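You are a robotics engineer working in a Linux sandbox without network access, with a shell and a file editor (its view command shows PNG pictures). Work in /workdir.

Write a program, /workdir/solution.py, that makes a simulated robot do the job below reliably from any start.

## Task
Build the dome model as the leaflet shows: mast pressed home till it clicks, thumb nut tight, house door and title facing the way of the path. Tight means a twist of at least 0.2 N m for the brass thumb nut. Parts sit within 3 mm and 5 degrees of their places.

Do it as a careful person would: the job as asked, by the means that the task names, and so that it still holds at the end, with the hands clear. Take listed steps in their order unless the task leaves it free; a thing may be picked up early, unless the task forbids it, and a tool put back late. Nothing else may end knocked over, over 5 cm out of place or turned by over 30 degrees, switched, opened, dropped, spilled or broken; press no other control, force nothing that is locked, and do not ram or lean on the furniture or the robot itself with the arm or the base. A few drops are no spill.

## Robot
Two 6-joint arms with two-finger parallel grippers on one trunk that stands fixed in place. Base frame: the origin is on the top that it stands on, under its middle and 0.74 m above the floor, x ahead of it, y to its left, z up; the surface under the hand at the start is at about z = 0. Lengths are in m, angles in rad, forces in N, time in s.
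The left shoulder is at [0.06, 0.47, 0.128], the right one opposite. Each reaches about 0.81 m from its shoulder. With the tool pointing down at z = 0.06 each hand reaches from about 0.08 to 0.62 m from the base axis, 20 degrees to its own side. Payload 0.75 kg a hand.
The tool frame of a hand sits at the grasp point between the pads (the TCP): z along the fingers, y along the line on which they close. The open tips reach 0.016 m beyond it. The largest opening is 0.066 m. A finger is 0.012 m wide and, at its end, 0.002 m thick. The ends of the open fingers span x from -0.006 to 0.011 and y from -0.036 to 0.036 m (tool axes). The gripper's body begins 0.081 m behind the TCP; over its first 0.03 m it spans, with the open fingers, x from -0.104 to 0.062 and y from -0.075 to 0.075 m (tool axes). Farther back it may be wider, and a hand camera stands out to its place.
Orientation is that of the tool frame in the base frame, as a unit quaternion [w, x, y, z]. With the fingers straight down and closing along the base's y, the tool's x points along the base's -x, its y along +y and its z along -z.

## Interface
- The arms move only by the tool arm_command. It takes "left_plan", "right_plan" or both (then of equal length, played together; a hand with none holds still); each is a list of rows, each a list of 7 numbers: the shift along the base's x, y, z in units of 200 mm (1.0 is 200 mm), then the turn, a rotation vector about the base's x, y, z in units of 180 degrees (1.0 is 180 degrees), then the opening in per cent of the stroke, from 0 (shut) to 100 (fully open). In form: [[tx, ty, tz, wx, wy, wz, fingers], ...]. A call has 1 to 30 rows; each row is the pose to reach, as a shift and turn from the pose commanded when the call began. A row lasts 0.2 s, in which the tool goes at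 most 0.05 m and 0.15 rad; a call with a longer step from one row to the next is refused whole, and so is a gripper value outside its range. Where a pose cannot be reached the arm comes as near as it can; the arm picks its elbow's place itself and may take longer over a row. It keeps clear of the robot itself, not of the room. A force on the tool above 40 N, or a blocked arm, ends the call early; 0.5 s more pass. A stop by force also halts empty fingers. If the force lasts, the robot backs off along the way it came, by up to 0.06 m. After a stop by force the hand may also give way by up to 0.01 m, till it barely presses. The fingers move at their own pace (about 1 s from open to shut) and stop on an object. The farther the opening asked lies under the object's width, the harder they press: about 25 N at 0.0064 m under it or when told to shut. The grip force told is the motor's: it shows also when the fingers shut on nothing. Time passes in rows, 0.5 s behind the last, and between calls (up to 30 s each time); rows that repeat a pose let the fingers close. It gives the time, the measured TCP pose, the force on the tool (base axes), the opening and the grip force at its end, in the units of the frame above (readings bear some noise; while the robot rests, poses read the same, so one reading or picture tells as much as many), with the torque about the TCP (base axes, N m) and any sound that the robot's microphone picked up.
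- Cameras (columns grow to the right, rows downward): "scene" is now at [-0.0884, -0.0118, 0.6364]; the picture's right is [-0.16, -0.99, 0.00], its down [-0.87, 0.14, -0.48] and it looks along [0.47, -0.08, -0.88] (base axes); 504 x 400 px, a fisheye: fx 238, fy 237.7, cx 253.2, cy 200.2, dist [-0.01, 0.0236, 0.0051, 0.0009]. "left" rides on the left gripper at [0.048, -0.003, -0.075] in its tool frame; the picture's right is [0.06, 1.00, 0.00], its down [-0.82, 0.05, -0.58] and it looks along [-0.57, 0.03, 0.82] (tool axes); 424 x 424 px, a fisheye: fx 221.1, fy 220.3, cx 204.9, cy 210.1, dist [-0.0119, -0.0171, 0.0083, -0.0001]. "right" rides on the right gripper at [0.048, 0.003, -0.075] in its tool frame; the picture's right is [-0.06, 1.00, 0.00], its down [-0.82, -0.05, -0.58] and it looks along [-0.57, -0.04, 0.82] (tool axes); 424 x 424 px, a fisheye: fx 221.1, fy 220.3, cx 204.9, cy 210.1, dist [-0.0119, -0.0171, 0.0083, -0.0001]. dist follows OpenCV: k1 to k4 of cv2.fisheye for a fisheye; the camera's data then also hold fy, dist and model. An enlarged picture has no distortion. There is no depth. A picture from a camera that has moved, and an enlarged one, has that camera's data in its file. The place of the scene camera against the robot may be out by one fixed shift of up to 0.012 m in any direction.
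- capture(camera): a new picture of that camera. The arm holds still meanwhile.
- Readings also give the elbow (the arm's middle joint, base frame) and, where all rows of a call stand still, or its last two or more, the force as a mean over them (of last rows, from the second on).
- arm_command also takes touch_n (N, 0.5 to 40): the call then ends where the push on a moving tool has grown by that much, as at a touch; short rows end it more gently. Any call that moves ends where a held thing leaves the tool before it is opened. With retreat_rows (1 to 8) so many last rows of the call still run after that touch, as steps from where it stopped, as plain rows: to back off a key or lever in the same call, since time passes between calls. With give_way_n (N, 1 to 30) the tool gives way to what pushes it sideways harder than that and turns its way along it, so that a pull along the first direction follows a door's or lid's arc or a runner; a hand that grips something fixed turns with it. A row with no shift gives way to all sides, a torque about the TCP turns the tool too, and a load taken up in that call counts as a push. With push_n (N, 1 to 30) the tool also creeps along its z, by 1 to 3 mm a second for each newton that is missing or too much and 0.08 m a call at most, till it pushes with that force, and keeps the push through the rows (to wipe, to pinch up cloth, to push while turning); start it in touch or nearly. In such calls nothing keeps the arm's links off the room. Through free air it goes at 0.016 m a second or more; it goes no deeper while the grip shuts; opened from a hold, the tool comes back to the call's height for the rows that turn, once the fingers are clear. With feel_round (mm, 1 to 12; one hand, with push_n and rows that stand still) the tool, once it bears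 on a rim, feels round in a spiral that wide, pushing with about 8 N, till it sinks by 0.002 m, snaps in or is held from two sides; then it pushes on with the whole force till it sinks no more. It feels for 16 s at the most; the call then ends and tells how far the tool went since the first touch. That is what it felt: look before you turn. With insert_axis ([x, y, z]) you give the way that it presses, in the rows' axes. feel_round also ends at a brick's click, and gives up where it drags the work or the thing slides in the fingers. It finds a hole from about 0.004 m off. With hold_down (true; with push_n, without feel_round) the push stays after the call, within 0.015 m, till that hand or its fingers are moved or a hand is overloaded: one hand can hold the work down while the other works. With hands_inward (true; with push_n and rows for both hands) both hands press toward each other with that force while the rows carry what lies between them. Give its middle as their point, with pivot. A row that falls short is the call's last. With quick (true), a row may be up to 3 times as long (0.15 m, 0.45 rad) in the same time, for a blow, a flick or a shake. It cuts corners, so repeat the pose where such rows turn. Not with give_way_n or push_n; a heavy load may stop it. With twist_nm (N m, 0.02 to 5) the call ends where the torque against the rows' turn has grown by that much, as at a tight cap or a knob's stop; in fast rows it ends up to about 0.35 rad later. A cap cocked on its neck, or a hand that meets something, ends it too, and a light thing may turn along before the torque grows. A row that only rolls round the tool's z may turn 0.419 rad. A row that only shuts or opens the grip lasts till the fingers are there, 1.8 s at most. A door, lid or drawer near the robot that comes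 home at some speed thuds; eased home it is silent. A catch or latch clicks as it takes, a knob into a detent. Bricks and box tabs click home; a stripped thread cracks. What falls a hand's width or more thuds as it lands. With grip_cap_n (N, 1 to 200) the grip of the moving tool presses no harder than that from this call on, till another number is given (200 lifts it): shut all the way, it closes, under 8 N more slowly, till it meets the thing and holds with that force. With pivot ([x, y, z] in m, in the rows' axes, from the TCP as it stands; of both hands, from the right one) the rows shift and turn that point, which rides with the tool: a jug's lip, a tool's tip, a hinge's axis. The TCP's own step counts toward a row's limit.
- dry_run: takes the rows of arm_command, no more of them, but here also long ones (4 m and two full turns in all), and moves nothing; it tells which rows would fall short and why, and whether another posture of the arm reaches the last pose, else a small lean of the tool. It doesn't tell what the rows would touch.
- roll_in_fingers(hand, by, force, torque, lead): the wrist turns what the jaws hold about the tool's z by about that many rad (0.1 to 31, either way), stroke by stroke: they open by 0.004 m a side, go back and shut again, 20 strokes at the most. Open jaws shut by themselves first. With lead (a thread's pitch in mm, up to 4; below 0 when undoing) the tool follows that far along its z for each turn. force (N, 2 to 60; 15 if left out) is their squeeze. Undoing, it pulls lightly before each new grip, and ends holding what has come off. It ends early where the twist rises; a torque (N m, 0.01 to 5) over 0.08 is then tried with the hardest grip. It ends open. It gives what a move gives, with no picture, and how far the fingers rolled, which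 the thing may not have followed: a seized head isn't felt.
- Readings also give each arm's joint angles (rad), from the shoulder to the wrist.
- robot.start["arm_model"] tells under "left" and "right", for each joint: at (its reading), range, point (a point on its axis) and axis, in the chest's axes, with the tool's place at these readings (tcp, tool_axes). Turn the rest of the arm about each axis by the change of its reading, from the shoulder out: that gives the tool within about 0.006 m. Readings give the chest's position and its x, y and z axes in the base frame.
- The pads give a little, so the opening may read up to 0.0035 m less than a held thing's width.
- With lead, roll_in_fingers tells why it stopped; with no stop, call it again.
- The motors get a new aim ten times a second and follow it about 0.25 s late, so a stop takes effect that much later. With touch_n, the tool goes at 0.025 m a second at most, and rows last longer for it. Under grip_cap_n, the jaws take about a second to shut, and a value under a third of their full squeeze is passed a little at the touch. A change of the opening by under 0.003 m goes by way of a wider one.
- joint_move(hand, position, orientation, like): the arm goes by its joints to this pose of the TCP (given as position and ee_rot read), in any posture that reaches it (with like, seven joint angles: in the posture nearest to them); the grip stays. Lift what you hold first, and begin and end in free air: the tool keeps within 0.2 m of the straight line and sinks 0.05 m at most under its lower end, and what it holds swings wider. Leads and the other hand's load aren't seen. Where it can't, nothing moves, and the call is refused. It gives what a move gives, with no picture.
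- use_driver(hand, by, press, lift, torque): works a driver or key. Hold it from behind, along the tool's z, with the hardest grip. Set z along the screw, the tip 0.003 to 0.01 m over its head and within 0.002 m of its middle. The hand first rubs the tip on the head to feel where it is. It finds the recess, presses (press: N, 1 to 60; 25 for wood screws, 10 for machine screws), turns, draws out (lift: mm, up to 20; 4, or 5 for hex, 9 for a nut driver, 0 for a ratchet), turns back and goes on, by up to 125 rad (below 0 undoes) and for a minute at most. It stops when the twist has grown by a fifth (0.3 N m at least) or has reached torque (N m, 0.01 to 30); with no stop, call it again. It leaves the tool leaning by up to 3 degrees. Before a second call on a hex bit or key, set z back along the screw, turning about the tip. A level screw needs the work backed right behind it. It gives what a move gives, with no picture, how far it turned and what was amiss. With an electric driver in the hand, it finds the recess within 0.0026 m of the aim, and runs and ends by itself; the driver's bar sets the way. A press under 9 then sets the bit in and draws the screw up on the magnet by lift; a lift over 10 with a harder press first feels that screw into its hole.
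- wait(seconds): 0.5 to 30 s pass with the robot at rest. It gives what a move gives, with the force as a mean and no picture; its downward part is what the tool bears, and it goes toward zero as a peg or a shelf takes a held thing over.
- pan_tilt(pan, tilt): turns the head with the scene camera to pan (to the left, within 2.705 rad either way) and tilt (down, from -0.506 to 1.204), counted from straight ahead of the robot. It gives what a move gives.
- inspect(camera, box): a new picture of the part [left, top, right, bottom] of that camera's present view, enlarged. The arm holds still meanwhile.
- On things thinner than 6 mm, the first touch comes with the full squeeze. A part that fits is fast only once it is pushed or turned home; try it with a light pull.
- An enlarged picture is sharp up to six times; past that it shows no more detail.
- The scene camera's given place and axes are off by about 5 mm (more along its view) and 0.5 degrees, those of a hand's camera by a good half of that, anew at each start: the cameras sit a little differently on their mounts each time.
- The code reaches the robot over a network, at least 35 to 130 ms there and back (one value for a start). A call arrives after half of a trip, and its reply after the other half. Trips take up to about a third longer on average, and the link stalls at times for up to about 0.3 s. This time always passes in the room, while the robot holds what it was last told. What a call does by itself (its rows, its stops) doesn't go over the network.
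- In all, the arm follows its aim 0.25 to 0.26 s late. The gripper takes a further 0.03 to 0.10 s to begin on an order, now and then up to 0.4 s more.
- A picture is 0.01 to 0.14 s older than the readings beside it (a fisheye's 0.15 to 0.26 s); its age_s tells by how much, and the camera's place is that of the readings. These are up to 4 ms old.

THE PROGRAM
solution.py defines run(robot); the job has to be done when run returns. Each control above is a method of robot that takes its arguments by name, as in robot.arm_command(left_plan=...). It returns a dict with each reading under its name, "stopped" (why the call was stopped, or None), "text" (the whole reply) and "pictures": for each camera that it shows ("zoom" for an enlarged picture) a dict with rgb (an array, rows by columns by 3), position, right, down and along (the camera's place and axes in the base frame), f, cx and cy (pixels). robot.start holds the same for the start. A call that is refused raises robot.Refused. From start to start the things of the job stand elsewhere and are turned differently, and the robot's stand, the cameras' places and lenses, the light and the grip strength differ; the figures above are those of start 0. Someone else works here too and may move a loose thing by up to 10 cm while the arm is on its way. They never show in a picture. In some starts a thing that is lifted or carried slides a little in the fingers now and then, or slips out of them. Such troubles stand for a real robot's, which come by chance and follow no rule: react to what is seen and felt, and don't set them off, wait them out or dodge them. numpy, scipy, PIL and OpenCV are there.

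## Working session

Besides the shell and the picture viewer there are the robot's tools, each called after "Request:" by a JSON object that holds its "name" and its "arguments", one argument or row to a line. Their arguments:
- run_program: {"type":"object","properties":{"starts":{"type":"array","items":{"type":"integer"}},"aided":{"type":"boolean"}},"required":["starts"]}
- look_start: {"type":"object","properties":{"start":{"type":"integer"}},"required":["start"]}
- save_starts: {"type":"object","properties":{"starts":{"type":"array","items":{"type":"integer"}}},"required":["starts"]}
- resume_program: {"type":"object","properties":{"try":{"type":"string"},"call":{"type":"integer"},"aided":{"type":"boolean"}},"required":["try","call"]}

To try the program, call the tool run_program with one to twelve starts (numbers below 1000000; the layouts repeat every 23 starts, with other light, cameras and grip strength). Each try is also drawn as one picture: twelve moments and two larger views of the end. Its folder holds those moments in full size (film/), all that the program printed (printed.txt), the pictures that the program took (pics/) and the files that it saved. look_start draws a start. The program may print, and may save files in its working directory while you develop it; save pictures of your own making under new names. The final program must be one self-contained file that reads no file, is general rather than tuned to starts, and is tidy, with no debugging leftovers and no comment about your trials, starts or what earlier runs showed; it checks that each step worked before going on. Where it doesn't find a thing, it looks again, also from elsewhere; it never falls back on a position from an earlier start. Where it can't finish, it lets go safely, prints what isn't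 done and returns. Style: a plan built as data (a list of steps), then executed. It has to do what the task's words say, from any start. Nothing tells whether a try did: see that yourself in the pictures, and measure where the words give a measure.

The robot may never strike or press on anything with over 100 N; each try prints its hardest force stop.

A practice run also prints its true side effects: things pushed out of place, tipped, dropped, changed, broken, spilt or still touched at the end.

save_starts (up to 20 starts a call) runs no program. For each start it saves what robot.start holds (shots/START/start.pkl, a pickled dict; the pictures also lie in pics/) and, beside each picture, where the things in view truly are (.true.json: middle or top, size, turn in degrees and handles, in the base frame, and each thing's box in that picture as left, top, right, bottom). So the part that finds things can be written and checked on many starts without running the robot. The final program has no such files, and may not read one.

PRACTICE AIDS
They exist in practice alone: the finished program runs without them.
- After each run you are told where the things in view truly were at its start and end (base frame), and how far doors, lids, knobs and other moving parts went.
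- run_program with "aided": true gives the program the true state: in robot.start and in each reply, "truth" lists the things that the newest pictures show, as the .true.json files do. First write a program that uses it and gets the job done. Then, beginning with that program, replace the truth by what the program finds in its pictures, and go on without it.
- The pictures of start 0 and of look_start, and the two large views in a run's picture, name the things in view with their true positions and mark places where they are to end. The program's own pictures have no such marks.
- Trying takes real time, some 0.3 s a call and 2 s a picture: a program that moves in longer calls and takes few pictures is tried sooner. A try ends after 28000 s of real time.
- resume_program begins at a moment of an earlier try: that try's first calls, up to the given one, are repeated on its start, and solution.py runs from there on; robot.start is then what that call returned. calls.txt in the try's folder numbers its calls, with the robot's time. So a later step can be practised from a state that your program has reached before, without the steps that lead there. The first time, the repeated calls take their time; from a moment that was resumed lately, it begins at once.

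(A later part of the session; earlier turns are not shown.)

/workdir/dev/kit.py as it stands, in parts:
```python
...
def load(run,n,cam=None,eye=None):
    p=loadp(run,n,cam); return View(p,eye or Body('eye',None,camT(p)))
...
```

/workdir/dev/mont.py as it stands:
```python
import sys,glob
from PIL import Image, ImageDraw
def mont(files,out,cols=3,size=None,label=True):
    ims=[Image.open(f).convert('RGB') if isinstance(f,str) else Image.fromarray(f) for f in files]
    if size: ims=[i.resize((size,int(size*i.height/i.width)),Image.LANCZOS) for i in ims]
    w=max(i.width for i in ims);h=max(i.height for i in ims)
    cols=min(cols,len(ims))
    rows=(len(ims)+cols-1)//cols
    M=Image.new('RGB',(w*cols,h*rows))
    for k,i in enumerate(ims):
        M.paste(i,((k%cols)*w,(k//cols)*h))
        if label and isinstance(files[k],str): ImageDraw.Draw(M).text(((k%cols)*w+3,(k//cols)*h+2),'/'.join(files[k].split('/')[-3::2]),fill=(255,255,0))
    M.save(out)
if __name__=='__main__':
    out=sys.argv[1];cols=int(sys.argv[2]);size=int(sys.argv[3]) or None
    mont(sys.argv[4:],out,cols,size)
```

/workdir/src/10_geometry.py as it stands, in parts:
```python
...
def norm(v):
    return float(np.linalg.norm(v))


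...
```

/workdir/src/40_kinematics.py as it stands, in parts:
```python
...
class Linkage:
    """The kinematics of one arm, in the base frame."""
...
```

```bash
cd /workdir && cat dev/kit.py dev/base0.py dev/c_parts.py dev/c_rack.py dev/e1.py
```

```text
import sys,json,glob,pickle,time,os
sys.path.insert(0,'/workdir/dev')
for _f in sorted(glob.glob('/workdir/src/[0-9]*.py')): exec(compile(open(_f).read(),_f,'exec'))
from PIL import Image
from mont import mont
np.set_printoptions(precision=2,suppress=True,linewidth=160)
def camT(p):
    R=np.array([p['right'],p['down'],p['along']],float).T; u,_,v=np.linalg.svd(R); return pose(u@v,p['position'])
def loadp(run,n,cam=None):
    f=glob.glob(f'/workdir/runs/{run:03d}_*/pics/{n:03d}_{cam or "*"}.png')[0]
    p=json.load(open(f[:-4]+'.json')); p['rgb']=np.array(Image.open(f).convert('RGB')); return p
def load(run,n,cam=None,eye=None):
    p=loadp(run,n,cam); return View(p,eye or Body('eye',None,camT(p)))
def overlay(v,bodies,scene=(),k=2,crop=None):
    im=cv2.resize(v.rgb,None,fx=k,fy=k,interpolation=cv2.INTER_CUBIC)
    o=Outline(v,bodies,scene,most=3000)
    if len(o.owner):
        P,px,ac=o.place(); off,mer=o.search(px,ac,4)
        good=(mer*np.exp(-0.5*(off/1.2)**2)).max(1)>0.06
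        for p,gd in zip(px,good):
            q=((p+0.5)*k-0.5); cv2.circle(im,(int(round(q[0]*8)),int(round(q[1]*8))),6,(0,255,255) if gd else (255,0,255),-1,cv2.LINE_AA,3)
    if crop: im=im[crop[1]*k:crop[3]*k,crop[0]*k:crop[2]*k]
    return im
def ortho(v,F,xr,yr,res,grid=10):
    xs=np.arange(xr[0],xr[1],res); ys=np.arange(yr[1],yr[0],-res)
    X,Y=np.meshgrid(xs,ys); uv=v.pixels(apply(F,np.c_[X.ravel(),Y.ravel(),np.zeros(X.size)]*MM)).astype(np.float32).reshape(*X.shape,2)
    im=cv2.remap(v.rgb,uv[...,0],uv[...,1],cv2.INTER_CUBIC); o=im.copy()
    gx=np.arange(np.ceil(xr[0]/grid),xr[1]/grid)*grid; gy=np.arange(np.ceil(yr[0]/grid),yr[1]/grid)*grid
    for x in gx: c=int(round((x-xr[0])/res)); cv2.line(o,(c,0),(c,len(ys)),(255,255,255),1)
    for y in gy: c=int(round((yr[1]-y)/res)); cv2.line(o,(0,c),(len(xs),c),(255,255,255),1)
    im=cv2.addWeighted(im,0.8,o,0.2,0)
    for x in gx: cv2.putText(im,f'{x:.0f}',(int(round((x-xr[0])/res))-8,10),0,0.35,(255,255,0))
    for y in gy: cv2.putText(im,f'{y:.0f}',(0,int(round((yr[1]-y)/res))+3),0,0.35,(255,255,0))
    return im
def calibrate(views,builders,p,names,free,scene=(),rounds=((10,3),(6,1.5),(4,1),(3,0.7)),fixed=(),psig=3.0):
    """builders: {body: f(p)->faces}; refines p[names] and the free poses"""
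    bodies=list(builders)+list(fixed); fr=list(free); first=[b.T.copy() for b in fr]; sig=np.concatenate([free[b] for b in fr]); p0=dict(p)
    def mk(q):
        cache={}
        for b,f in builders.items():
            if f not in cache: cache[f]=Shape(f(q))
        return {b:cache[f] for b,f in builders.items()}
    for reach,width in rounds:
        S=mk(p)
        for b in builders: b.shape=S[b]
        dS=[]
        for n in names:
            q=dict(p); q[n]+=0.01; S2=mk(q)
            dS.append([(S2[b].ends-b.shape.ends)/0.01 if b in builders and S2[b].ends.shape==b.shape.ends.shape else np.zeros_like(b.shape.ends) for b in bodies])
        rows=[]
        for v in views:
            o=Outline(v,bodies,scene,most=1200)
            if not len(o.owner): continue
            P,px,ac=o.place(); off,mer=o.search(px,ac,reach); J=o.slopes(P,px,ac,fr)*sig
            R=np.array([(inv(v.eye.world)@b.world)[:3,:3] for b in bodies])[o.owner]
            Jp=np.zeros((len(P),len(names)))
            for k in range(len(names)):
                d=np.zeros((len(P),3))
                for i in range(len(bodies)):
                    m=o.owner==i; e=o.edge[m,0].astype(int); t=o.edge[m,1:]; d[m]=dS[k][i][e,0]*(1-t)+dS[k][i][e,1]*t
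                Jp[:,k]=((v.project(P+0.001*np.einsum('nij,nj->ni',R,d))-px)*ac).sum(1)/0.001*psig
            rows.append((np.c_[J,Jp],off,mer))
        J,off,mer=(np.concatenate(x) for x in zip(*rows))
        moved=np.r_[np.concatenate([six_of(inv(T)@b.T) for T,b in zip(first,fr)])/sig,[(p[n]-p0[n])/psig for n in names]]
        x=np.zeros(J.shape[1])
        for w in np.geomspace(width,max(0.6,width/2),6):
            W=mer*np.exp(-0.5*((off-(J@x)[:,None])/w)**2); W/=W.sum(1,keepdims=True)+0.06; tr=0.3/(w*w+0.3)
            H=tr*(J.T*W.sum(1))@J+np.eye(len(x)); x=np.linalg.solve(H,tr*J.T@(W*off).sum(1)-moved)
        for b,s in zip(fr,(x[:len(sig)]*sig).reshape(-1,6)): b.T=b.T@nudge(s)
        for n,d in zip(names,x[len(sig):]*psig): p[n]+=d
    sd=np.sqrt(np.diag(np.linalg.inv(H)))[len(sig):]*psig
    print('rms',np.sqrt((W*(off-(J@x)[:,None])**2).sum()/W.sum()).round(2),'inl',W.sum(1).mean().round(2),' '.join(f'{n}={p[n]:.2f}({s:.2f})' for n,s in zip(names,sd)))
    S=mk(p)
    for b in builders: b.shape=S[b]
    return p
import numpy as np, cv2, pickle, time
from scipy.spatial.transform import Rotation
def rot(v): return cv2.Rodrigues(np.asarray(v,float))[0]
def rotvec(R): return Rotation.from_matrix(R).as_rotvec()
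def Rz(a): return rot([0,0,a])
def Ry(a): return rot([0,a,0])
def Rx(a): return rot([a,0,0])
def pose(R=None,t=(0,0,0)):
    T=np.eye(4); T[:3,3]=t
    if R is not None: T[:3,:3]=R
    return T
def inv(T): return pose(T[:3,:3].T,-T[:3,:3].T@T[:3,3])
def apply(T,P): return np.asarray(P,float)@T[:3,:3].T+T[:3,3]
DOWN=np.diag([-1.,1,-1]); D=np.pi/180
def down(yaw,tilt=0): return Rz(yaw)@Ry(-tilt)@DOWN
class View:
    def __init__(s,p):
        s.rgb=p.get('rgb'); R=np.array([p['right'],p['down'],p['along']],float).T
        u,_,v=np.linalg.svd(R); s.T=pose(u@v,p['position'])
        s.f=p['f']; s.fy=p.get('fy',s.f); s.cx=p['cx']; s.cy=p['cy']; s.dist=p.get('dist')
    def project(s,P):
        P=np.atleast_2d(P)
        if s.dist is None:
            z=np.maximum(P[:,2],1e-4); return np.c_[s.f*P[:,0]/z+s.cx,s.fy*P[:,1]/z+s.cy]
        r=np.maximum(np.hypot(P[:,0],P[:,1]),1e-9); th=np.arctan2(r,P[:,2]); k=s.dist; t2=th*th
        d=th*(1+t2*(k[0]+t2*(k[1]+t2*(k[2]+t2*k[3]))))/r
        return np.c_[s.f*P[:,0]*d+s.cx,s.fy*P[:,1]*d+s.cy]
    def rays(s,uv):
        uv=np.atleast_2d(uv).astype(float); x=(uv[:,0]-s.cx)/s.f; y=(uv[:,1]-s.cy)/s.fy
        if s.dist is None:
            d=np.c_[x,y,np.ones(len(x))]; return d/np.linalg.norm(d,axis=1)[:,None]
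        rd=np.maximum(np.hypot(x,y),1e-9); th=rd.copy(); k=s.dist
        for _ in range(8):
            t2=th*th; th=rd/(1+t2*(k[0]+t2*(k[1]+t2*(k[2]+t2*k[3]))))
        return np.c_[np.sin(th)*x/rd,np.sin(th)*y/rd,np.cos(th)]
class Rig:
    def __init__(s,robot):
        s.robot=robot; s.r=robot.start; s.log=[]; s.n=0
        s.lens={c:View(p) for c,p in robot.start['pictures'].items()}
        s.mount={h:inv(s.tool(h))@s.lens[h].T for h in ('left','right')}
        s.grip={'left':100,'right':100}
    def tool(s,h):
        q=s.r[h+'_ee_rot']; return pose(Rotation.from_quat([q[1],q[2],q[3],q[0]]).as_matrix(),s.r[h+'_position'])
    def call(s,name,**k):
        r=getattr(s.robot,name)(**k); s.n+=1
        if 'left_position' in r: s.r=r
        s.log.append((s.n,name,k,dict(r),{a:b for a,b in s.r.items() if a!='pictures'}))
        return r
    def rows(s,h,rows,**k):
        return s.call('arm_command',**{h+'_plan':[[float(x) for x in r] for r in rows]},**k)
    def shift(s,h,d=(0,0,0),w=(0,0,0),grip=None,step=0.035,turn=0.13,hold=0,**k):
        if grip is not None: s.grip[h]=grip
        d=np.array(d,float); w=np.array(w,float)
        n=int(max(1,np.ceil(np.linalg.norm(d)/step),np.ceil(np.linalg.norm(w)/turn)))
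        parts=int(np.ceil((n+hold)/30)); n=int(np.ceil(n/parts))
        for p in range(parts):
            fr=[(i+1)/n/parts for i in range(n)]+[1/parts]*(hold if p==parts-1 else 0)
            r=s.rows(h,[[*(d*f/0.2),*(w*f/np.pi),s.grip[h]] for f in fr[:30]],**k)
            if r['stopped']: print('stopped',r['stopped']); break
        return r
    def goto(s,h,T,**k):
        C=s.tool(h); return s.shift(h,T[:3,3]-C[:3,3],rotvec(T[:3,:3]@C[:3,:3].T),**k)
    def cam(s,c): return s.lens[c].T if c=='scene' else s.tool(c)@s.mount[c]
    def zoom(s,c,P,half):
        u,v=s.lens[c].project(apply(inv(s.cam(c)),P))[0]
        return s.box(c,u,v,half)
    def box(s,c,u,v,half):
        H,W=s.lens[c].rgb.shape[:2]; u=np.clip(u,half,W-half); v=np.clip(v,half,H-half)
        return View(s.call('inspect',camera=c,box=[int(u-half),int(v-half),int(u+half),int(v+half)])['pictures']['zoom'])
    def snap(s,c): return View(s.call('capture',camera=c)['pictures'][c])
    def save(s): pickle.dump(s.log,open('log.pkl','wb'))
from kit import *
def hub(p):
    f=loft([circle(p['R'],0),circle(p['R'],p['b'])],'orange')[1:]
    f+=pocket(p['s'],p['s'],p['wall'],p['H'],0.01,1,'orange')
    def tooth(w,z):
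        s,c=np.sin(22.5*DEG),np.cos(22.5*DEG); o=[]
        for r in (p['ri'],p['ro']): o.append((r*c+w*s,r*s-w*c,z))
        return np.array([o[0],o[1],(p['rm'],0,z),(o[1][0],-o[1][1],z),(o[0][0],-o[0][1],z)])
    for k in range(8): f+=put(loft([tooth(p['w'],p['b']),tooth(p['w'],p['H']-p['l']),tooth(p['wt'],p['H'])],'orange')[1:],yaw=45*k)
    return f
def disc(p): return tube(p['R'],p['r'],0,p['H'],'white',32,'dark')
def nut(p): return tube(p['R'],p['r'],0,p['H'],'brass',24,'dark')
def house(p):
    w,d,h,H,e=p['W']/2,p['D']/2,p['h'],p['H'],p['e']
    f=block(2*w,2*d,0,h,'yellow')+loft([np.array([(x,-d+e,h),(x,d-e,h),(x,0,H)]) for x in (-w+e,w-e)],'roof')
    return f
def job(name,fn,p,T,pics,names,sig=spread(15,0.1,0.1,20)):
    B=Body(name,Shape(fn(p)),T); views=[];free={}
    for run,n,px in pics:
        v=load(run,n); eye=v.eye
        if px is not None:
            want=unit(apply(inv(eye.T),B.at+[0,0,p['H']*MM])); eye.T=eye.T@pose(swing(v.rays(np.array(px,float)),want))
        free[eye]=spread(10,10,3,3)
        f=Fit([v],[B],{eye:spread(8,8,3,5)},reaches=(40,16,8),tries=40); print(n,round(f.support(B),2)); views.append(v)
    calibrate(views,{B:fn},p,names,free,rounds=((14,5),(10,3),(6,1.5),(4,1),(3,0.7)),psig=2)
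    return [overlay(v,[B],k=2,crop=(30,20,350,380)) for v in views]
if __name__=='__main__':
    k=424/400; o=[]
    o+=job('hub',hub,dict(R=28,b=4,s=10.6,wall=5.2,H=18,w=3.4,wt=4.7,l=3,ri=13,ro=27.3,rm=27.6),shift(0.112,-0.226)@turn_z(94*DEG),[(5,53,(165*k,205*k)),(5,55,(217*k,200*k))],'b s wall H w wt l ri ro rm'.split())
    o+=job('disc',disc,dict(R=26,r=3.5,H=8),shift(0.215,-0.22),[(5,60,(163*k,207*k)),(5,62,(210*k,199*k))],'r H'.split())
    o+=job('house',house,dict(W=44,D=36,h=30,H=46,e=0.3),shift(0.263,-0.48)@turn_z(-171*DEG),[(5,73,(156*k,257*k)),(5,76,(172*k,290*k))],'D h H e'.split())
    mont(o,'/workdir/v/a.png',3)
from kit import *
# rib frame: x outward with origin under the foot's middle, z up from the foot's sole
OUT=[(7,0),(7,22),(5.3,41),(1.5,56),(-4,69),(-13,83),(-28,100),(-41,111),(-56,120),(-72,126.5),(-89,131)]
INN=[(-7,0),(-7,22),(-8.5,38),(-12,52),(-16.5,63),(-24,75),(-37,90),(-49,100),(-62,107.5),(-74,112.5)]
def rib_from(out,inn,lx,lz,hz,t,hx):
    def plate(poly,edges):
        f=[([(x,s*t/2,z) for x,z in poly],'ply') for s in (-1,1)]
        for i in edges:
            (x0,z0),(x1,z1)=poly[i],poly[(i+1)%len(poly)]
            f.append(([(x0,-t/2,z0),(x1,-t/2,z1),(x1,t/2,z1),(x0,t/2,z0)],'burnt'))
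        return f
    f=[]
    for i in range(9): f+=plate([inn[i],out[i],out[i+1],inn[i+1]],[3]+([1] if i!=5 else [])+([0] if i==0 else []))
    f+=plate([out[5],(out[5][0],out[6][1]),out[6]],[0,1])
    nk=(inn[9][0],hz)
    f+=plate([inn[9],out[9],nk],[2])+plate([nk,out[9],out[10],(out[10][0],hz)],[1,2,3])
    return f
def rib(p):
    out=[(p[f'ox{i}'],p[f'oz{i}']) for i in range(11)]; inn=[(p[f'ix{i}'],p[f'iz{i}']) for i in range(10)]
    return rib_from(out,inn,0,0,p['hz'],p['t'],0)
def rack(p):
    f=put(slab(p['W'],p['L'],-8,0,p['bv'],'pine'),p['cx'])
    f+=put(slab(p['rw'],p['rl'],p['rz0'],p['rz1'],0.8,'pine'),p['rx'])
    for s in (-1,1): f+=put(block(p['pw'],p['pw'],0,p['rz0'],'pine'),p['rx'],s*p['py'])
    for k in range(8):
        y=34*(k-3.5); f+=put(pocket(p['sl'],p['sw'],p['swall'],p['sh'],1.2,3,'grey'),0,y)
        for s in (-1,1): f+=put(block(p['gl'],p['gw'],p['rz1'],p['gz'],'grey'),p['rx'],y+s*p['gy'])
    return f
def holder(p):
    f=put(slab(p['hW'],p['hL'],-8,0,p['bv'],'pine'),0,p['hc'])+pocket(p['m'],p['m'],p['mw'],p['mh'],1.2,3,'grey')
    f+=put(pocket(p['tl'],p['tw'],p['twall'],p['th'],1,2.5,'grey'),0,p['ty'])
    for k in (1,2,3): f+=put(tube(p['co'],p['ci'],0,p['ch'],'grey',24,'dark'),0,k*p['cp'])
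    return f
def mast(p):
    return block(p['a'],p['a'],0,p['z1'],'walnut')+block(p['b'],p['b'],p['z1'],p['z2'],'walnut')[1:]+loft([circle(p['r'],p['z2'],24),circle(p['r'],p['z3']-p['tip'],24),circle(p['r']-p['tip'],p['z3'],24)],'steel')
def title(p):
    w,d=p['TW']/2,p['TD']/2+0.03
    return block(p['TW'],p['TD'],0,p['TH'],'white')+[([(-w+p['Te'],-d,p['Tz0']),(w-p['Te'],-d,p['Tz0']),(w-p['Te'],-d,p['Tz1']),(-w+p['Te'],-d,p['Tz1'])],'navy')]
p=dict(hz=114,t=6,W=114,L=274,bv=1,cx=-38,rw=11,rl=276,rz0=104,rz1=114,rx=-81.5,pw=10,py=133,sl=15,sw=7,swall=3.5,sh=10,gl=10,gw=4,gz=121,gy=6,
  hW=72,hL=284,hc=60,m=15.4,mw=3,mh=12,tl=61.5,tw=5.5,twall=3,th=8,ty=-60,co=9.5,ci=4.3,ch=10,cp=60,a=14,b=9.6,z1=110,z2=128,r=3,z3=156,tip=1,TW=60,TD=4,TH=34,Te=1,Tz0=8,Tz1=33)
for i,(x,z) in enumerate(OUT): p[f'ox{i}']=x;p[f'oz{i}']=z
for i,(x,z) in enumerate(INN): p[f'ix{i}']=x;p[f'iz{i}']=z
if __name__=='__main__':
    B=Body('board',Shape(board_faces()),shift(0.285,-0.021,0.018)@turn_z(-173*DEG))
    K=Body('rack',Shape(rack(p)),shift(0.278,0.216,0.009)@turn_z(-92*DEG)@shift(0.041)); S=Shape(rib(p))
    ribs=[Body('rib',S,shift(0,0.034*(k-3.5)),K) for k in range(8)]
    H=Body('holder',Shape(holder(p)),shift(0.2,0.335,0.009)@turn_z(-90*DEG)@shift(0,0.06))
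    M=Body('mast',Shape(mast(p)),None,H); Ti=Body('title',Shape(title(p)),shift(0,-0.06),H)
    allb=[B,K,*ribs,H,M,Ti]; views=[];free={}
    for run,ns in [(4,[18]),(4,[4,5]),(6,[7,8,9]),(6,[15,16,17]),(6,[22,23]),(6,[29,30,31,32]),(6,[38,39,40,41]),(6,[47]),(6,[54,55,56])]:
        E=np.eye(4) 
        for n in ns:
            v=load(run,n); T0=v.eye.T.copy(); v.eye.T=T0@E
            if n==ns[0]:
                eyes=pickle.load(open('/workdir/v/eyes.pkl','rb')); v.eye.T=eyes.get(n,T0@nudge(np.array([4,0,-7,.8,-2,.5])*spread(1,1,1,1)))
                f=Fit([v],allb,{v.eye:spread(4,4,1.5,1.5)},reaches=(20,10,6),tries=20); E=inv(T0)@v.eye.T; eye=v.eye; free[eye]=spread(4,4,1.5,1.5)
                print(n,[round(f.support(b),2) for b in (B,K,ribs[0],H,M,Ti)])
            else: v.eye=eye
            views.append(v)
    for b in (K,H): free[b]=spread(3,0.3,0.05,1)
    free[M]=spread(0.3,0.05,1,2); free[Ti]=spread(0.3,0.05,2,1)
    for b in ribs: free[b]=spread(0.3,0.05,0.4,0.5)
    names=[n for n in p if n not in ('oz0','iz0','TW','TD','t','oz1','iz1','oz2','iz2','oz3','iz3','oz4','iz4','ox7','ix7','ox8','ix8','ox9','ix6','iz5')]
    bl={K:rack,H:holder,M:mast,Ti:title}; bl.update({b:rib for b in ribs})
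    calibrate(views,bl,p,names,free,rounds=((16,6),(12,4),(8,2.5),(6,1.5),(4,1),(3,0.7)),fixed=[B],psig=2)
    for b in (K,H,M,Ti,*ribs): print(b.name,six_of(b.T)/spread(1,1,1,1))
    pickle.dump(p,open('/workdir/v/rack.pkl','wb'))
    mont([overlay(views[i],allb,k=2)[::1,::1] for i in (3,5,10,12,16,18)],'/workdir/v/a.png',3,640)
def run(robot):
    g=Rig(robot); t0=time.time()
    def still(h): g.call('wait',seconds=0.6)
    g.goto('left',pose(down(0),[0.3,0.42,0.28]))
    h='right'
    g.goto(h,pose(down(0),[0.2,-0.25,0.25]))
    g.goto(h,pose(down(90*D),[0.285,-0.05,0.09]))
    for gr in (100,50,0,10):
        g.shift(h,grip=gr,hold=5); still(h); print(g.n,g.r['right_finger_gap']); g.snap(h); g.box(h,205,250,100)
    g.shift(h,[0,0,0.16],grip=100)
    g.goto(h,pose(down(0),[0.45,-0.5,0.25])); still(h)
    for P,half in (([0.285,-0.021,0.02],60),([0.40,-0.27,0.005],38),([0.245,-0.535,0.005],20),([0.232,0.434,0.04],20),([0.061,0.242,0.04],20),([0.486,0.427,0.04],20)):
        g.zoom('scene',P,half); print(g.n)
    for yaw,tilt,P,d,half in [(0,0,[0.245,-0.545,0.005],0.16,35),(-40,25,[0.245,-0.545,0.005],0.16,35),(45,0,[0.40,-0.27,0.005],0.25,100),(45,25,[0.40,-0.27,0.005],0.22,100),(-10,25,[0.263,-0.48,0.02],0.17,50),(-80,20,[0.263,-0.48,0.02],0.17,50)]:
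        R=down(yaw*D,tilt*D); C=pose(R)@g.mount[h]; p=np.array(P)-C[:3,2]*d-C[:3,3]
        g.goto(h,pose(R,p+[0,0,0.05])); g.goto(h,pose(R,p)); still(h); g.zoom(h,P,half); print(g.n)
    h='left'
    for yaw,tilt,P,d,half in [(-20,25,[0.486,0.427,0.04],0.19,60),(-60,35,[0.486,0.427,0.04],0.19,60)]:
        R=down(yaw*D,tilt*D); C=pose(R)@g.mount[h]; p=np.array(P)-C[:3,2]*d-C[:3,3]
        g.goto(h,pose(R,[p[0],p[1],0.25])); g.goto(h,pose(R,p)); still(h); g.zoom(h,P,half); print(g.n);  g.shift(h,[0,0,0.12])
    g.save()
```

View /workdir/start0/pics/000_scene.png

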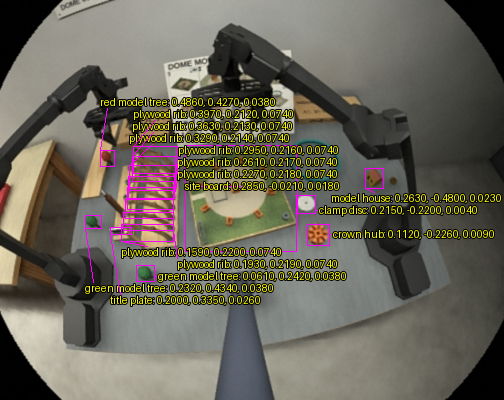

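```bash
cd /workdir && ls runs/010*/pics/*.png | head -40; cat dev/mont.py; cat > dev/t2.py <<'E'
from kit import *
L=pickle.load(open(glob.glob('/workdir/runs/010_*/log.pkl')[0],'rb'))
P={n:(list(r['pictures'].values())[0],last) for n,name,k,r,last in L if r.get('pictures')}
print(list(P))
mont([P[n][0]['rgb'] for n in (6,7,10,11,14,15)],'/workdir/v/a.png',3,560)
mont([P[n][0]['rgb'] for n in (25,26,28,32,36,40,44,48,52,56,61,24)],'/workdir/v/b.png',4,424)
print({k:v for k,v in P[6][0].items() if k!='rgb'})
print({k:v for k,v in P[7][0].items() if k!='rgb'})
print(P[6][1])
E
cd dev && python t2.py
```

```text
runs/010_start0/pics/000_left.png
runs/010_start0/pics/000_right.png
runs/010_start0/pics/000_scene.png
runs/010_start0/pics/007_right.png
runs/010_start0/pics/008_zoom.png
runs/010_start0/pics/012_right.png
runs/010_start0/pics/013_zoom.png
runs/010_start0/pics/016_right.png
runs/010_start0/pics/017_zoom.png
runs/010_start0/pics/021_right.png
runs/010_start0/pics/022_zoom.png
runs/010_start0/pics/027_zoom.png
runs/010_start0/pics/028_zoom.png
runs/010_start0/pics/029_zoom.png
runs/010_start0/pics/030_zoom.png
runs/010_start0/pics/031_zoom.png
runs/010_start0/pics/032_zoom.png
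runs/010_start0/pics/037_zoom.png
runs/010_start0/pics/042_zoom.png
runs/010_start0/pics/047_zoom.png
runs/010_start0/pics/051_zoom.png
runs/010_start0/pics/056_zoom.png
runs/010_start0/pics/061_zoom.png
runs/010_start0/pics/066_zoom.png
runs/010_start0/pics/072_zoom.png
import sys,glob
from PIL import Image, ImageDraw
def mont(files,out,cols=3,size=None,label=True):
    ims=[Image.open(f).convert('RGB') if isinstance(f,str) else Image.fromarray(f) for f in files]
    if size: ims=[i.resize((size,int(size*i.height/i.width)),Image.LANCZOS) for i in ims]
    w=max(i.width for i in ims);h=max(i.height for i in ims)
    cols=min(cols,len(ims))
    rows=(len(ims)+cols-1)//cols
    M=Image.new('RGB',(w*cols,h*rows))
    for k,i in enumerate(ims):
        M.paste(i,((k%cols)*w,(k//cols)*h))
        if label and isinstance(files[k],str): ImageDraw.Draw(M).text(((k%cols)*w+3,(k//cols)*h+2),'/'.join(files[k].split('/')[-3::2]),fill=(255,255,0))
    M.save(out)
if __name__=='__main__':
    out=sys.argv[1];cols=int(sys.argv[2]);size=int(sys.argv[3]) or None
    mont(sys.argv[4:],out,cols,size)
[6, 7, 10, 11, 14, 15, 18, 19, 23, 24, 25, 26, 27, 28, 32, 36, 40, 44, 48, 52, 56, 61]
{'position': array([ 0.28, -0.1 ,  0.16]), 'right': array([-1.  ,  0.07,  0.03]), 'down': array([0.07, 0.82, 0.57]), 'along': array([ 0.02,  0.57, -0.82]), 'f': 221.1, 'cx': 204.9, 'cy': 210.1, 'fy': 220.3, 'dist': array([-0.01, -0.02,  0.01, -0.  ]), 'model': 'fisheye', 'age_s': 0.196}
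{'position': array([ 0.28, -0.1 ,  0.16]), 'right': array([-1.  ,  0.07,  0.03]), 'down': array([0.07, 0.82, 0.57]), 'along': array([ 0.02,  0.57, -0.82]), 'f': 362.8, 'cx': 211.6, 'cy': 117.8, 'age_s': 0.2}
{'stopped': None, 'text': 'time: 9.9\nleft_position: [0.3019, 0.4185, 0.2838]\nleft_ee_rot: [0.001, -0.002, 1.0, -0.003]\nleft_wrist_force: [2.1, -0.5, 1.8]\nleft_mean force: [2.6, -1.2, 1.87]\nleft_moment: [0.02, -0.03, 0.04]\nleft_finger_gap: 0.066\nleft_grip_force: 0.0\nleft_joint angles: [0.206, -0.356, 0.0, 1.747, 0.005, 1.747, 0.209]\nleft_elbow: [0.012, 0.4799, 0.4299]\nright_position: [0.2838, -0.0585, 0.0867]\nright_ee_rot: [-0.013, -0.705, 0.71, 0.007]\nright_wrist_force: [-3.8, -5.1, -0.4]\nright_mean force: [-2.61, -5.46, -0.56]\nright_moment: [0.03, 0.01, -0.02]\nright_finger_gap: 0.066\nright_grip_force: 0.0\nright_joint angles: [1.065, 0.454, 0.0, 1.405, 0.021, 1.306, -0.506]\nright_elbow: [0.1499, -0.308, 0.372]\nchest position: [-0.0001, 0.0002, 0.128]\nchest axes: [[1.0, 0.0, 0.0], [0.0, 1.0, 0.0], [0.0, 0.0, 1.0]]\nhead pan, tilt: [-0.164, 1.072]', 'time': 9.9, 'left_position': [0.3019, 0.4185, 0.2838], 'left_ee_rot': [0.001, -0.002, 1.0, -0.003], 'left_wrist_force': [2.1, -0.5, 1.8], 'left_mean force': [2.6, -1.2, 1.87], 'left_moment': [0.02, -0.03, 0.04], 'left_finger_gap': 0.066, 'left_grip_force': 0.0, 'left_joint angles': [0.206, -0.356, 0.0, 1.747, 0.005, 1.747, 0.209], 'left_elbow': [0.012, 0.4799, 0.4299], 'right_position': [0.2838, -0.0585, 0.0867], 'right_ee_rot': [-0.013, -0.705, 0.71, 0.007], 'right_wrist_force': [-3.8, -5.1, -0.4], 'right_mean force': [-2.61, -5.46, -0.56], 'right_moment': [0.03, 0.01, -0.02], 'right_finger_gap': 0.066, 'right_grip_force': 0.0, 'right_joint angles': [1.065, 0.454, 0.0, 1.405, 0.021, 1.306, -0.506], 'right_elbow':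 [0.1499, -0.308, 0.372], 'chest position': [-0.0001, 0.0002, 0.128], 'chest axes': [[1.0, 0.0, 0.0], [0.0, 1.0, 0.0], [0.0, 0.0, 1.0]], 'head pan, tilt': [-0.164, 1.072], 'truth': [{'name': 'site board', 'centre': [0.285, -0.021, 0.018], 'size': [0.3, 0.27, 0.036], 'yaw': -173.0, 'tilt': 0, 'foot_top_z': [0.0, 0.036]}, {'name': 'plywood rib', 'centre': [0.159, 0.22, 0.074], 'size': [0.096, 0.006, 0.131], 'yaw': -92.0, 'tilt': 0, 'foot_top_z': [0.009, 0.14]}, {'name': 'plywood rib', 'centre': [0.193, 0.219, 0.074], 'size': [0.096, 0.006, 0.131], 'yaw': -92.0, 'tilt': 0, 'foot_top_z': [0.009, 0.14]}, {'name': 'plywood rib', 'centre': [0.227, 0.218, 0.074], 'size': [0.096, 0.006, 0.131], 'yaw': -92.0, 'tilt': 0, 'foot_top_z': [0.009, 0.14]}, {'name': 'plywood rib', 'centre': [0.261, 0.217, 0.074], 'size': [0.096, 0.006, 0.131], 'yaw': -92.0, 'tilt': 0, 'foot_top_z': [0.009, 0.14]}, {'name': 'plywood rib', 'centre': [0.295, 0.216, 0.074], 'size': [0.096, 0.006, 0.131], 'yaw': -92.0, 'tilt': 0, 'foot_top_z': [0.009, 0.14]}, {'name': 'plywood rib', 'centre': [0.329, 0.214, 0.074], 'size': [0.096, 0.006, 0.131], 'yaw': -92.0, 'tilt': 0, 'foot_top_z': [0.009, 0.14]}, {'name': 'plywood rib', 'centre': [0.363, 0.213, 0.074], 'size': [0.096, 0.006, 0.131], 'yaw': -92.0, 'tilt': 0, 'foot_top_z': [0.009, 0.14]}, {'name': 'plywood rib', 'centre': [0.397, 0.212, 0.074], 'size': [0.096, 0.006, 0.131], 'yaw': -92.0, 'tilt': 0, 'foot_top_z': [0.009, 0.14]}, {'name': 'green model tree', 'centre': [0.232, 0.434, 0.038], 'size': [0.035, 0.035, 0.076], 'yaw': 17.0, 'tilt': 0, 'foot_top_z': [0.0, 0.076]}, {'name': 'green model tree', 'centre': [0.061, 0.242, 0.038], 'size': [0.035, 0.035, 0.076], 'yaw': 51.0, 'tilt': 0, 'foot_top_z': [0.0, 0.076]}, {'name': 'red model tree', 'centre': [0.486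, 0.427, 0.038], 'size': [0.035, 0.035, 0.076], 'yaw': 133.0, 'tilt': 0, 'foot_top_z': [0.0, 0.076]}, {'name': 'title plate', 'centre': [0.2, 0.335, 0.026], 'size': [0.06, 0.004, 0.034], 'yaw': -90.0, 'tilt': 0, 'foot_top_z': [0.009, 0.043]}, {'name': 'model house', 'centre': [0.263, -0.48, 0.023], 'size': [0.044, 0.036, 0.046], 'yaw': -171.0, 'tilt': 0, 'foot_top_z': [0.0, 0.046]}, {'name': 'crown hub', 'centre': [0.112, -0.226, 0.009], 'size': [0.056, 0.056, 0.018], 'yaw': 94.0, 'tilt': 0, 'foot_top_z': [0.0, 0.019]}, {'name': 'clamp disc', 'centre': [0.215, -0.22, 0.004], 'size': [0.052, 0.052, 0.008], 'yaw': -76.0, 'tilt': 0, 'foot_top_z': [0.0, 0.008]}]}
```

View /workdir/v/a.png

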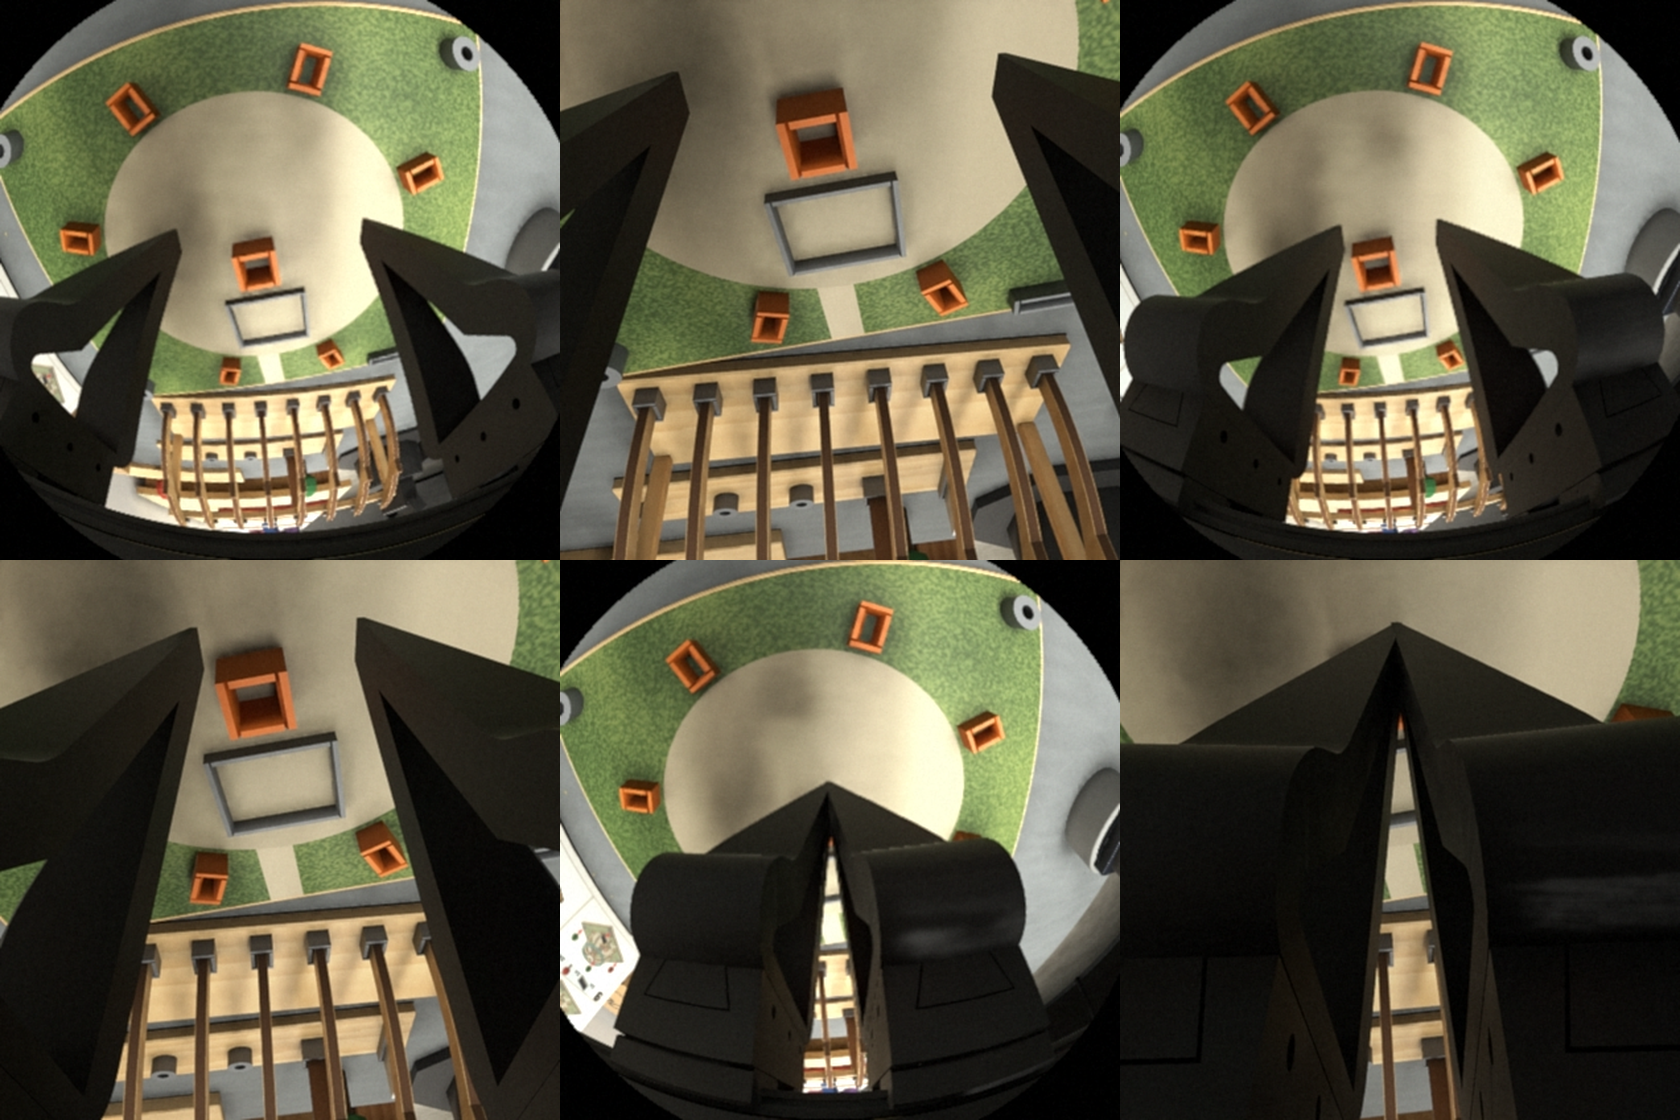

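View /workdir/v/b.png

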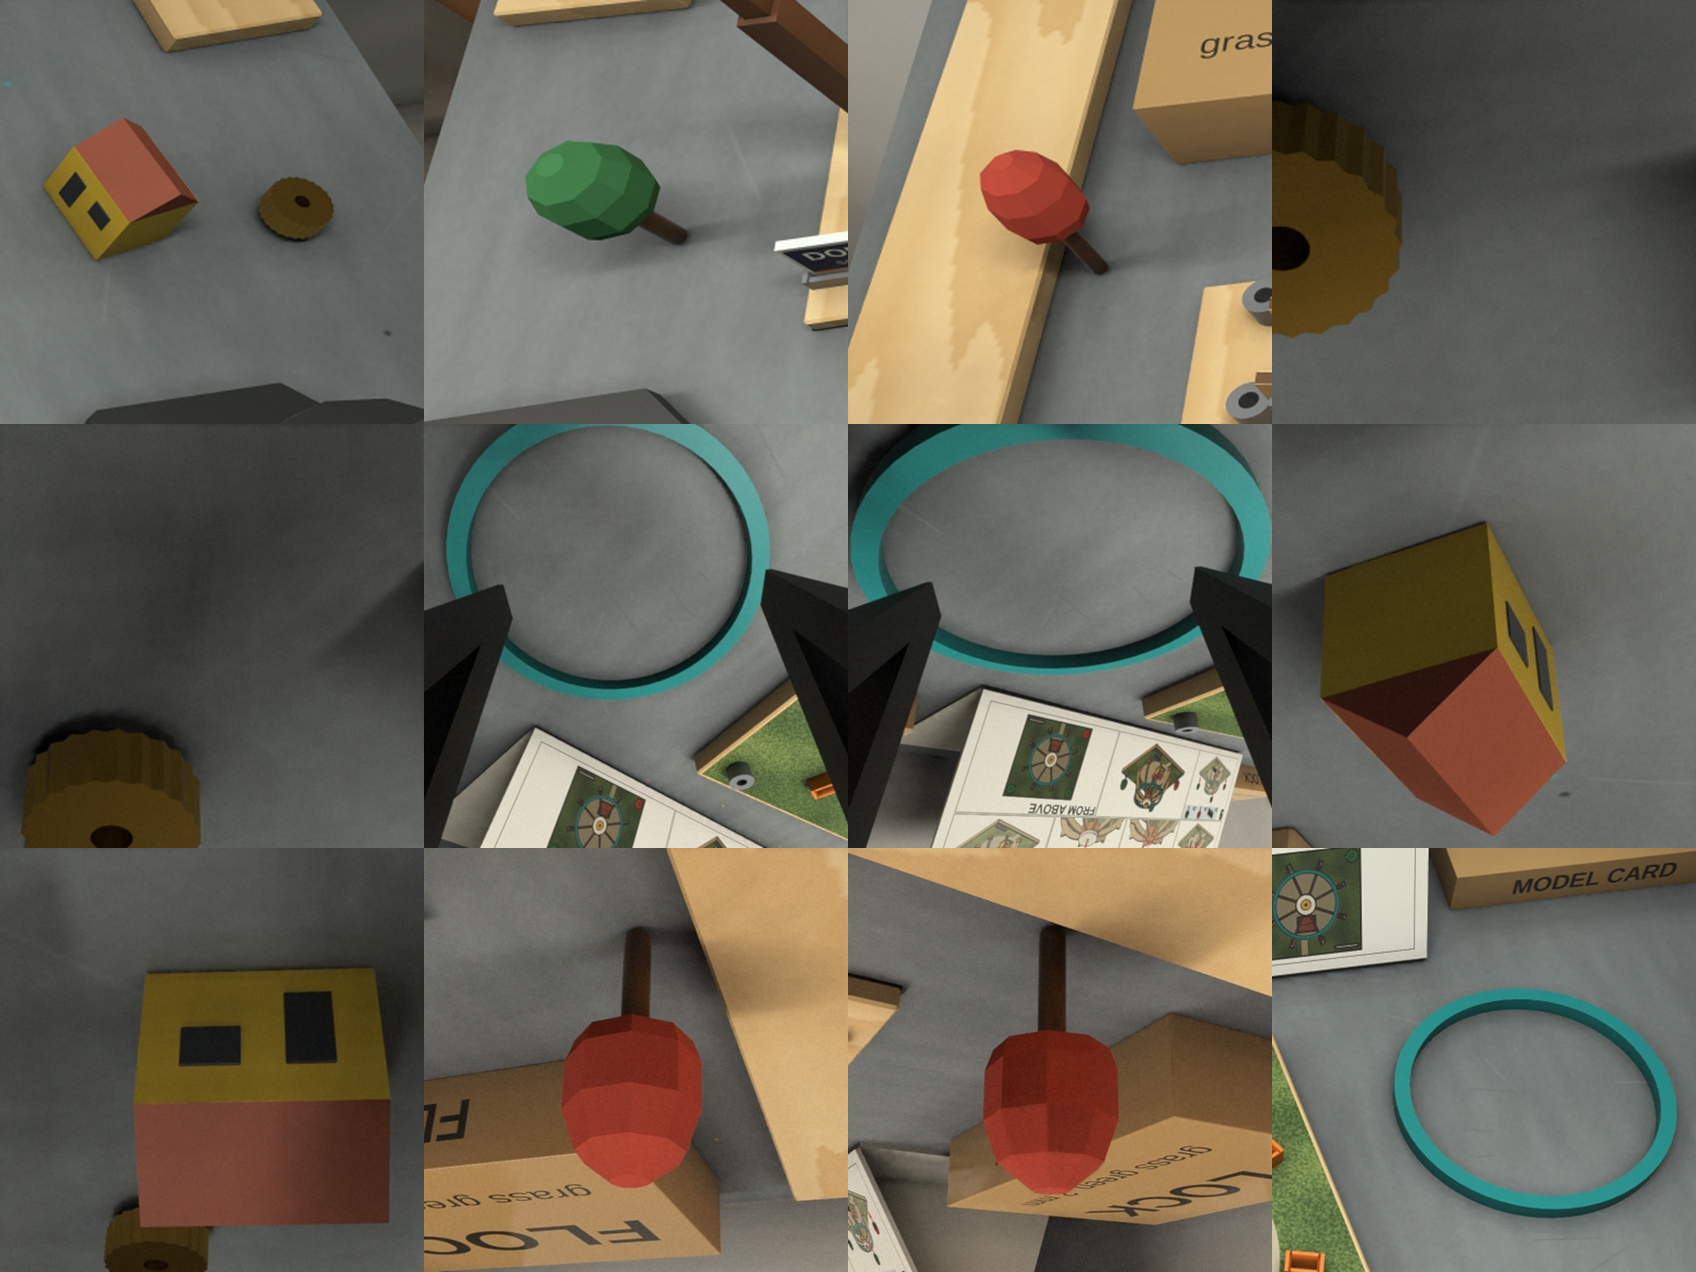

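```bash
cd /workdir && cat > dev/t3.py <<'E'
from kit import *
s=pickle.load(open('/workdir/shots/0/start.pkl','rb'))
print({k:v for k,v in s['arm_model']['left'].items()})
L={h:Linkage(s['arm_model'][h],np.array(s['chest position'])) for h in ('left','right')}
print(L['left'].limits, L['left'].points, L['left'].axes, L['left'].tool)
for i in range(23):
    t=json.load(open(glob.glob(f'/workdir/shots/{i}/pics/*scene.true.json')[0]))
    t=t if isinstance(t,list) else t.get('things',t)
    b=[x for x in t if x['name']=='site board'][0]; c=np.array(b['centre'][:2])
    print(i,c,b['yaw'],'dL %.3f dR %.3f'%(norm(c-(0.06,0.47)),norm(c-(0.06,-0.47))),[ (x['name'],x['centre'],x['size'],x['yaw']) for x in t if x['name'] not in ('site board','plywood rib','green model tree','red model tree','title plate','model house','crown hub','clamp disc')])
E
cd dev && python t3.py; cat an3.py | head -40
```

```text
{'at': [0.61226, 0.07749, 0.0, 1.51547, 0.00017, 1.5701, 0.60703], 'range': [[-3.05433, 3.05433], [-1.81514, 1.22173], [0.0, 0.0], [0.03491, 3.10669], [-3.05433, 3.05433], [-1.8326, 2.19911], [-3.05433, 3.05433]], 'point': [[0.06, 0.47, -0.048], [0.06, 0.47, 0.0], [0.06, 0.47, 0.0], [0.1276, 0.4225, 0.2945], [0.2912, 0.3076, 0.2901], [0.3731, 0.2502, 0.2878], [0.3712, 0.2514, 0.1831]], 'axis': [[0.0, 0.0, -1.0], [0.5747, 0.8184, 0.0], [0.0, 0.0, 0.0], [0.5747, 0.8184, 0.0], [-0.8182, 0.5745, 0.0223], [0.5747, 0.8184, -0.0002], [0.0178, -0.0123, 0.9998]], 'slides': [False, False, False, False, False, False, False], 'tcp': [0.3696, 0.2526, 0.0881], 'tool_axes': [[-0.9998, 0.0043, 0.0171], [0.0045, 0.9999, 0.0122], [-0.017, 0.0123, -0.9998]]}
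[[-3.05  3.05]
 [-1.82  1.22]
 [ 0.03  3.11]
 [-3.05  3.05]
 [-1.83  2.2 ]
 [-3.05  3.05]] [[0.06 0.47 0.08]
 [0.06 0.47 0.13]
 [0.13 0.42 0.42]
 [0.29 0.31 0.42]
 [0.37 0.25 0.42]
 [0.37 0.25 0.31]] [[ 0.    0.   -1.  ]
 [ 0.57  0.82  0.  ]
 [ 0.57  0.82  0.  ]
 [-0.82  0.57  0.02]
 [ 0.57  0.82 -0.  ]
 [ 0.02 -0.01  1.  ]] [[-1.    0.   -0.02  0.37]
 [ 0.    1.    0.01  0.25]
 [ 0.02  0.01 -1.    0.22]
 [ 0.    0.    0.    1.  ]]
0 [ 0.28 -0.02] -173.0 dL 0.540 dR 0.502 []
1 [ 0.23 -0.11] -177.0 dL 0.608 dR 0.398 []
2 [ 0.28 -0.04] 176.0 dL 0.552 dR 0.489 []
3 [0.23 0.01] -95.0 dL 0.489 dR 0.513 []
4 [0.33 0.06] 9.0 dL 0.489 dR 0.592 []
5 [0.32 0.02] -1.0 dL 0.518 dR 0.557 []
6 [0.35 0.02] -84.0 dL 0.539 dR 0.566 []
7 [0.27 0.  ] -90.0 dL 0.511 dR 0.517 []
8 [0.23 0.06] -96.0 dL 0.449 dR 0.554 []
9 [0.27 0.01] -178.0 dL 0.504 dR 0.523 []
10 [0.25 0.03] 169.0 dL 0.483 dR 0.530 []
11 [ 0.32 -0.08] 176.0 dL 0.605 dR 0.472 []
12 [ 0.31 -0.05] -98.0 dL 0.580 dR 0.489 []
13 [ 0.3  -0.06] -90.0 dL 0.578 dR 0.476 []
14 [0.26 0.01] -169.0 dL 0.504 dR 0.516 []
15 [0.24 0.01] -93.0 dL 0.489 dR 0.517 []
16 [0.33 0.01] -87.0 dL 0.534 dR 0.550 [('teal hoop', [0.406, -0.263, 0.005], [0.18, 0.18, 0.01], -83.0)]
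17 [0.26 0.02] -3.0 dL 0.490 dR 0.534 []
18 [ 0.3 -0. ] -90.0 dL 0.528 dR 0.526 []
19 [0.35 0.04] -180.0 dL 0.517 dR 0.593 []
20 [ 0.34 -0.05] -88.0 dL 0.592 dR 0.508 []
21 [ 0.22 -0.03] -90.0 dL 0.521 dR 0.470 []
22 [ 0.24 -0.04] -93.0 dL 0.543 dR 0.466 []
from kit import *
run=int(sys.argv[1]); h=sys.argv[2]
log=pickle.load(open(glob.glob(f'/workdir/runs/{run:03d}_*/log.pkl')[0],'rb'))
st=pickle.load(open('/workdir/shots/0/start.pkl','rb'))
cmd=tool_reading(st,h); fm=lambda a:' '.join(f'{x:6.1f}' for x in a); U=spread(1,1,1,1); t=0
for e in log:
    if e[1]=='arm_command' and h+'_plan' in e[2]:
        row=np.array(e[2][h+'_plan'][-1][:6])*[.2,.2,.2,np.pi,np.pi,np.pi]; cmd=moved_by(cmd,row)
        r=e[4]; T=tool_reading(r,h)
        print(e[0],len(e[2][h+'_plan']),f"{r['time']-t:.1f}",'row',fm(row/U),'lag',fm(gap_between(T,cmd)/U),[l for l in r['text'].split('\n') if ':' not in l or len(l)>90])
    t=e[4]['time']
```

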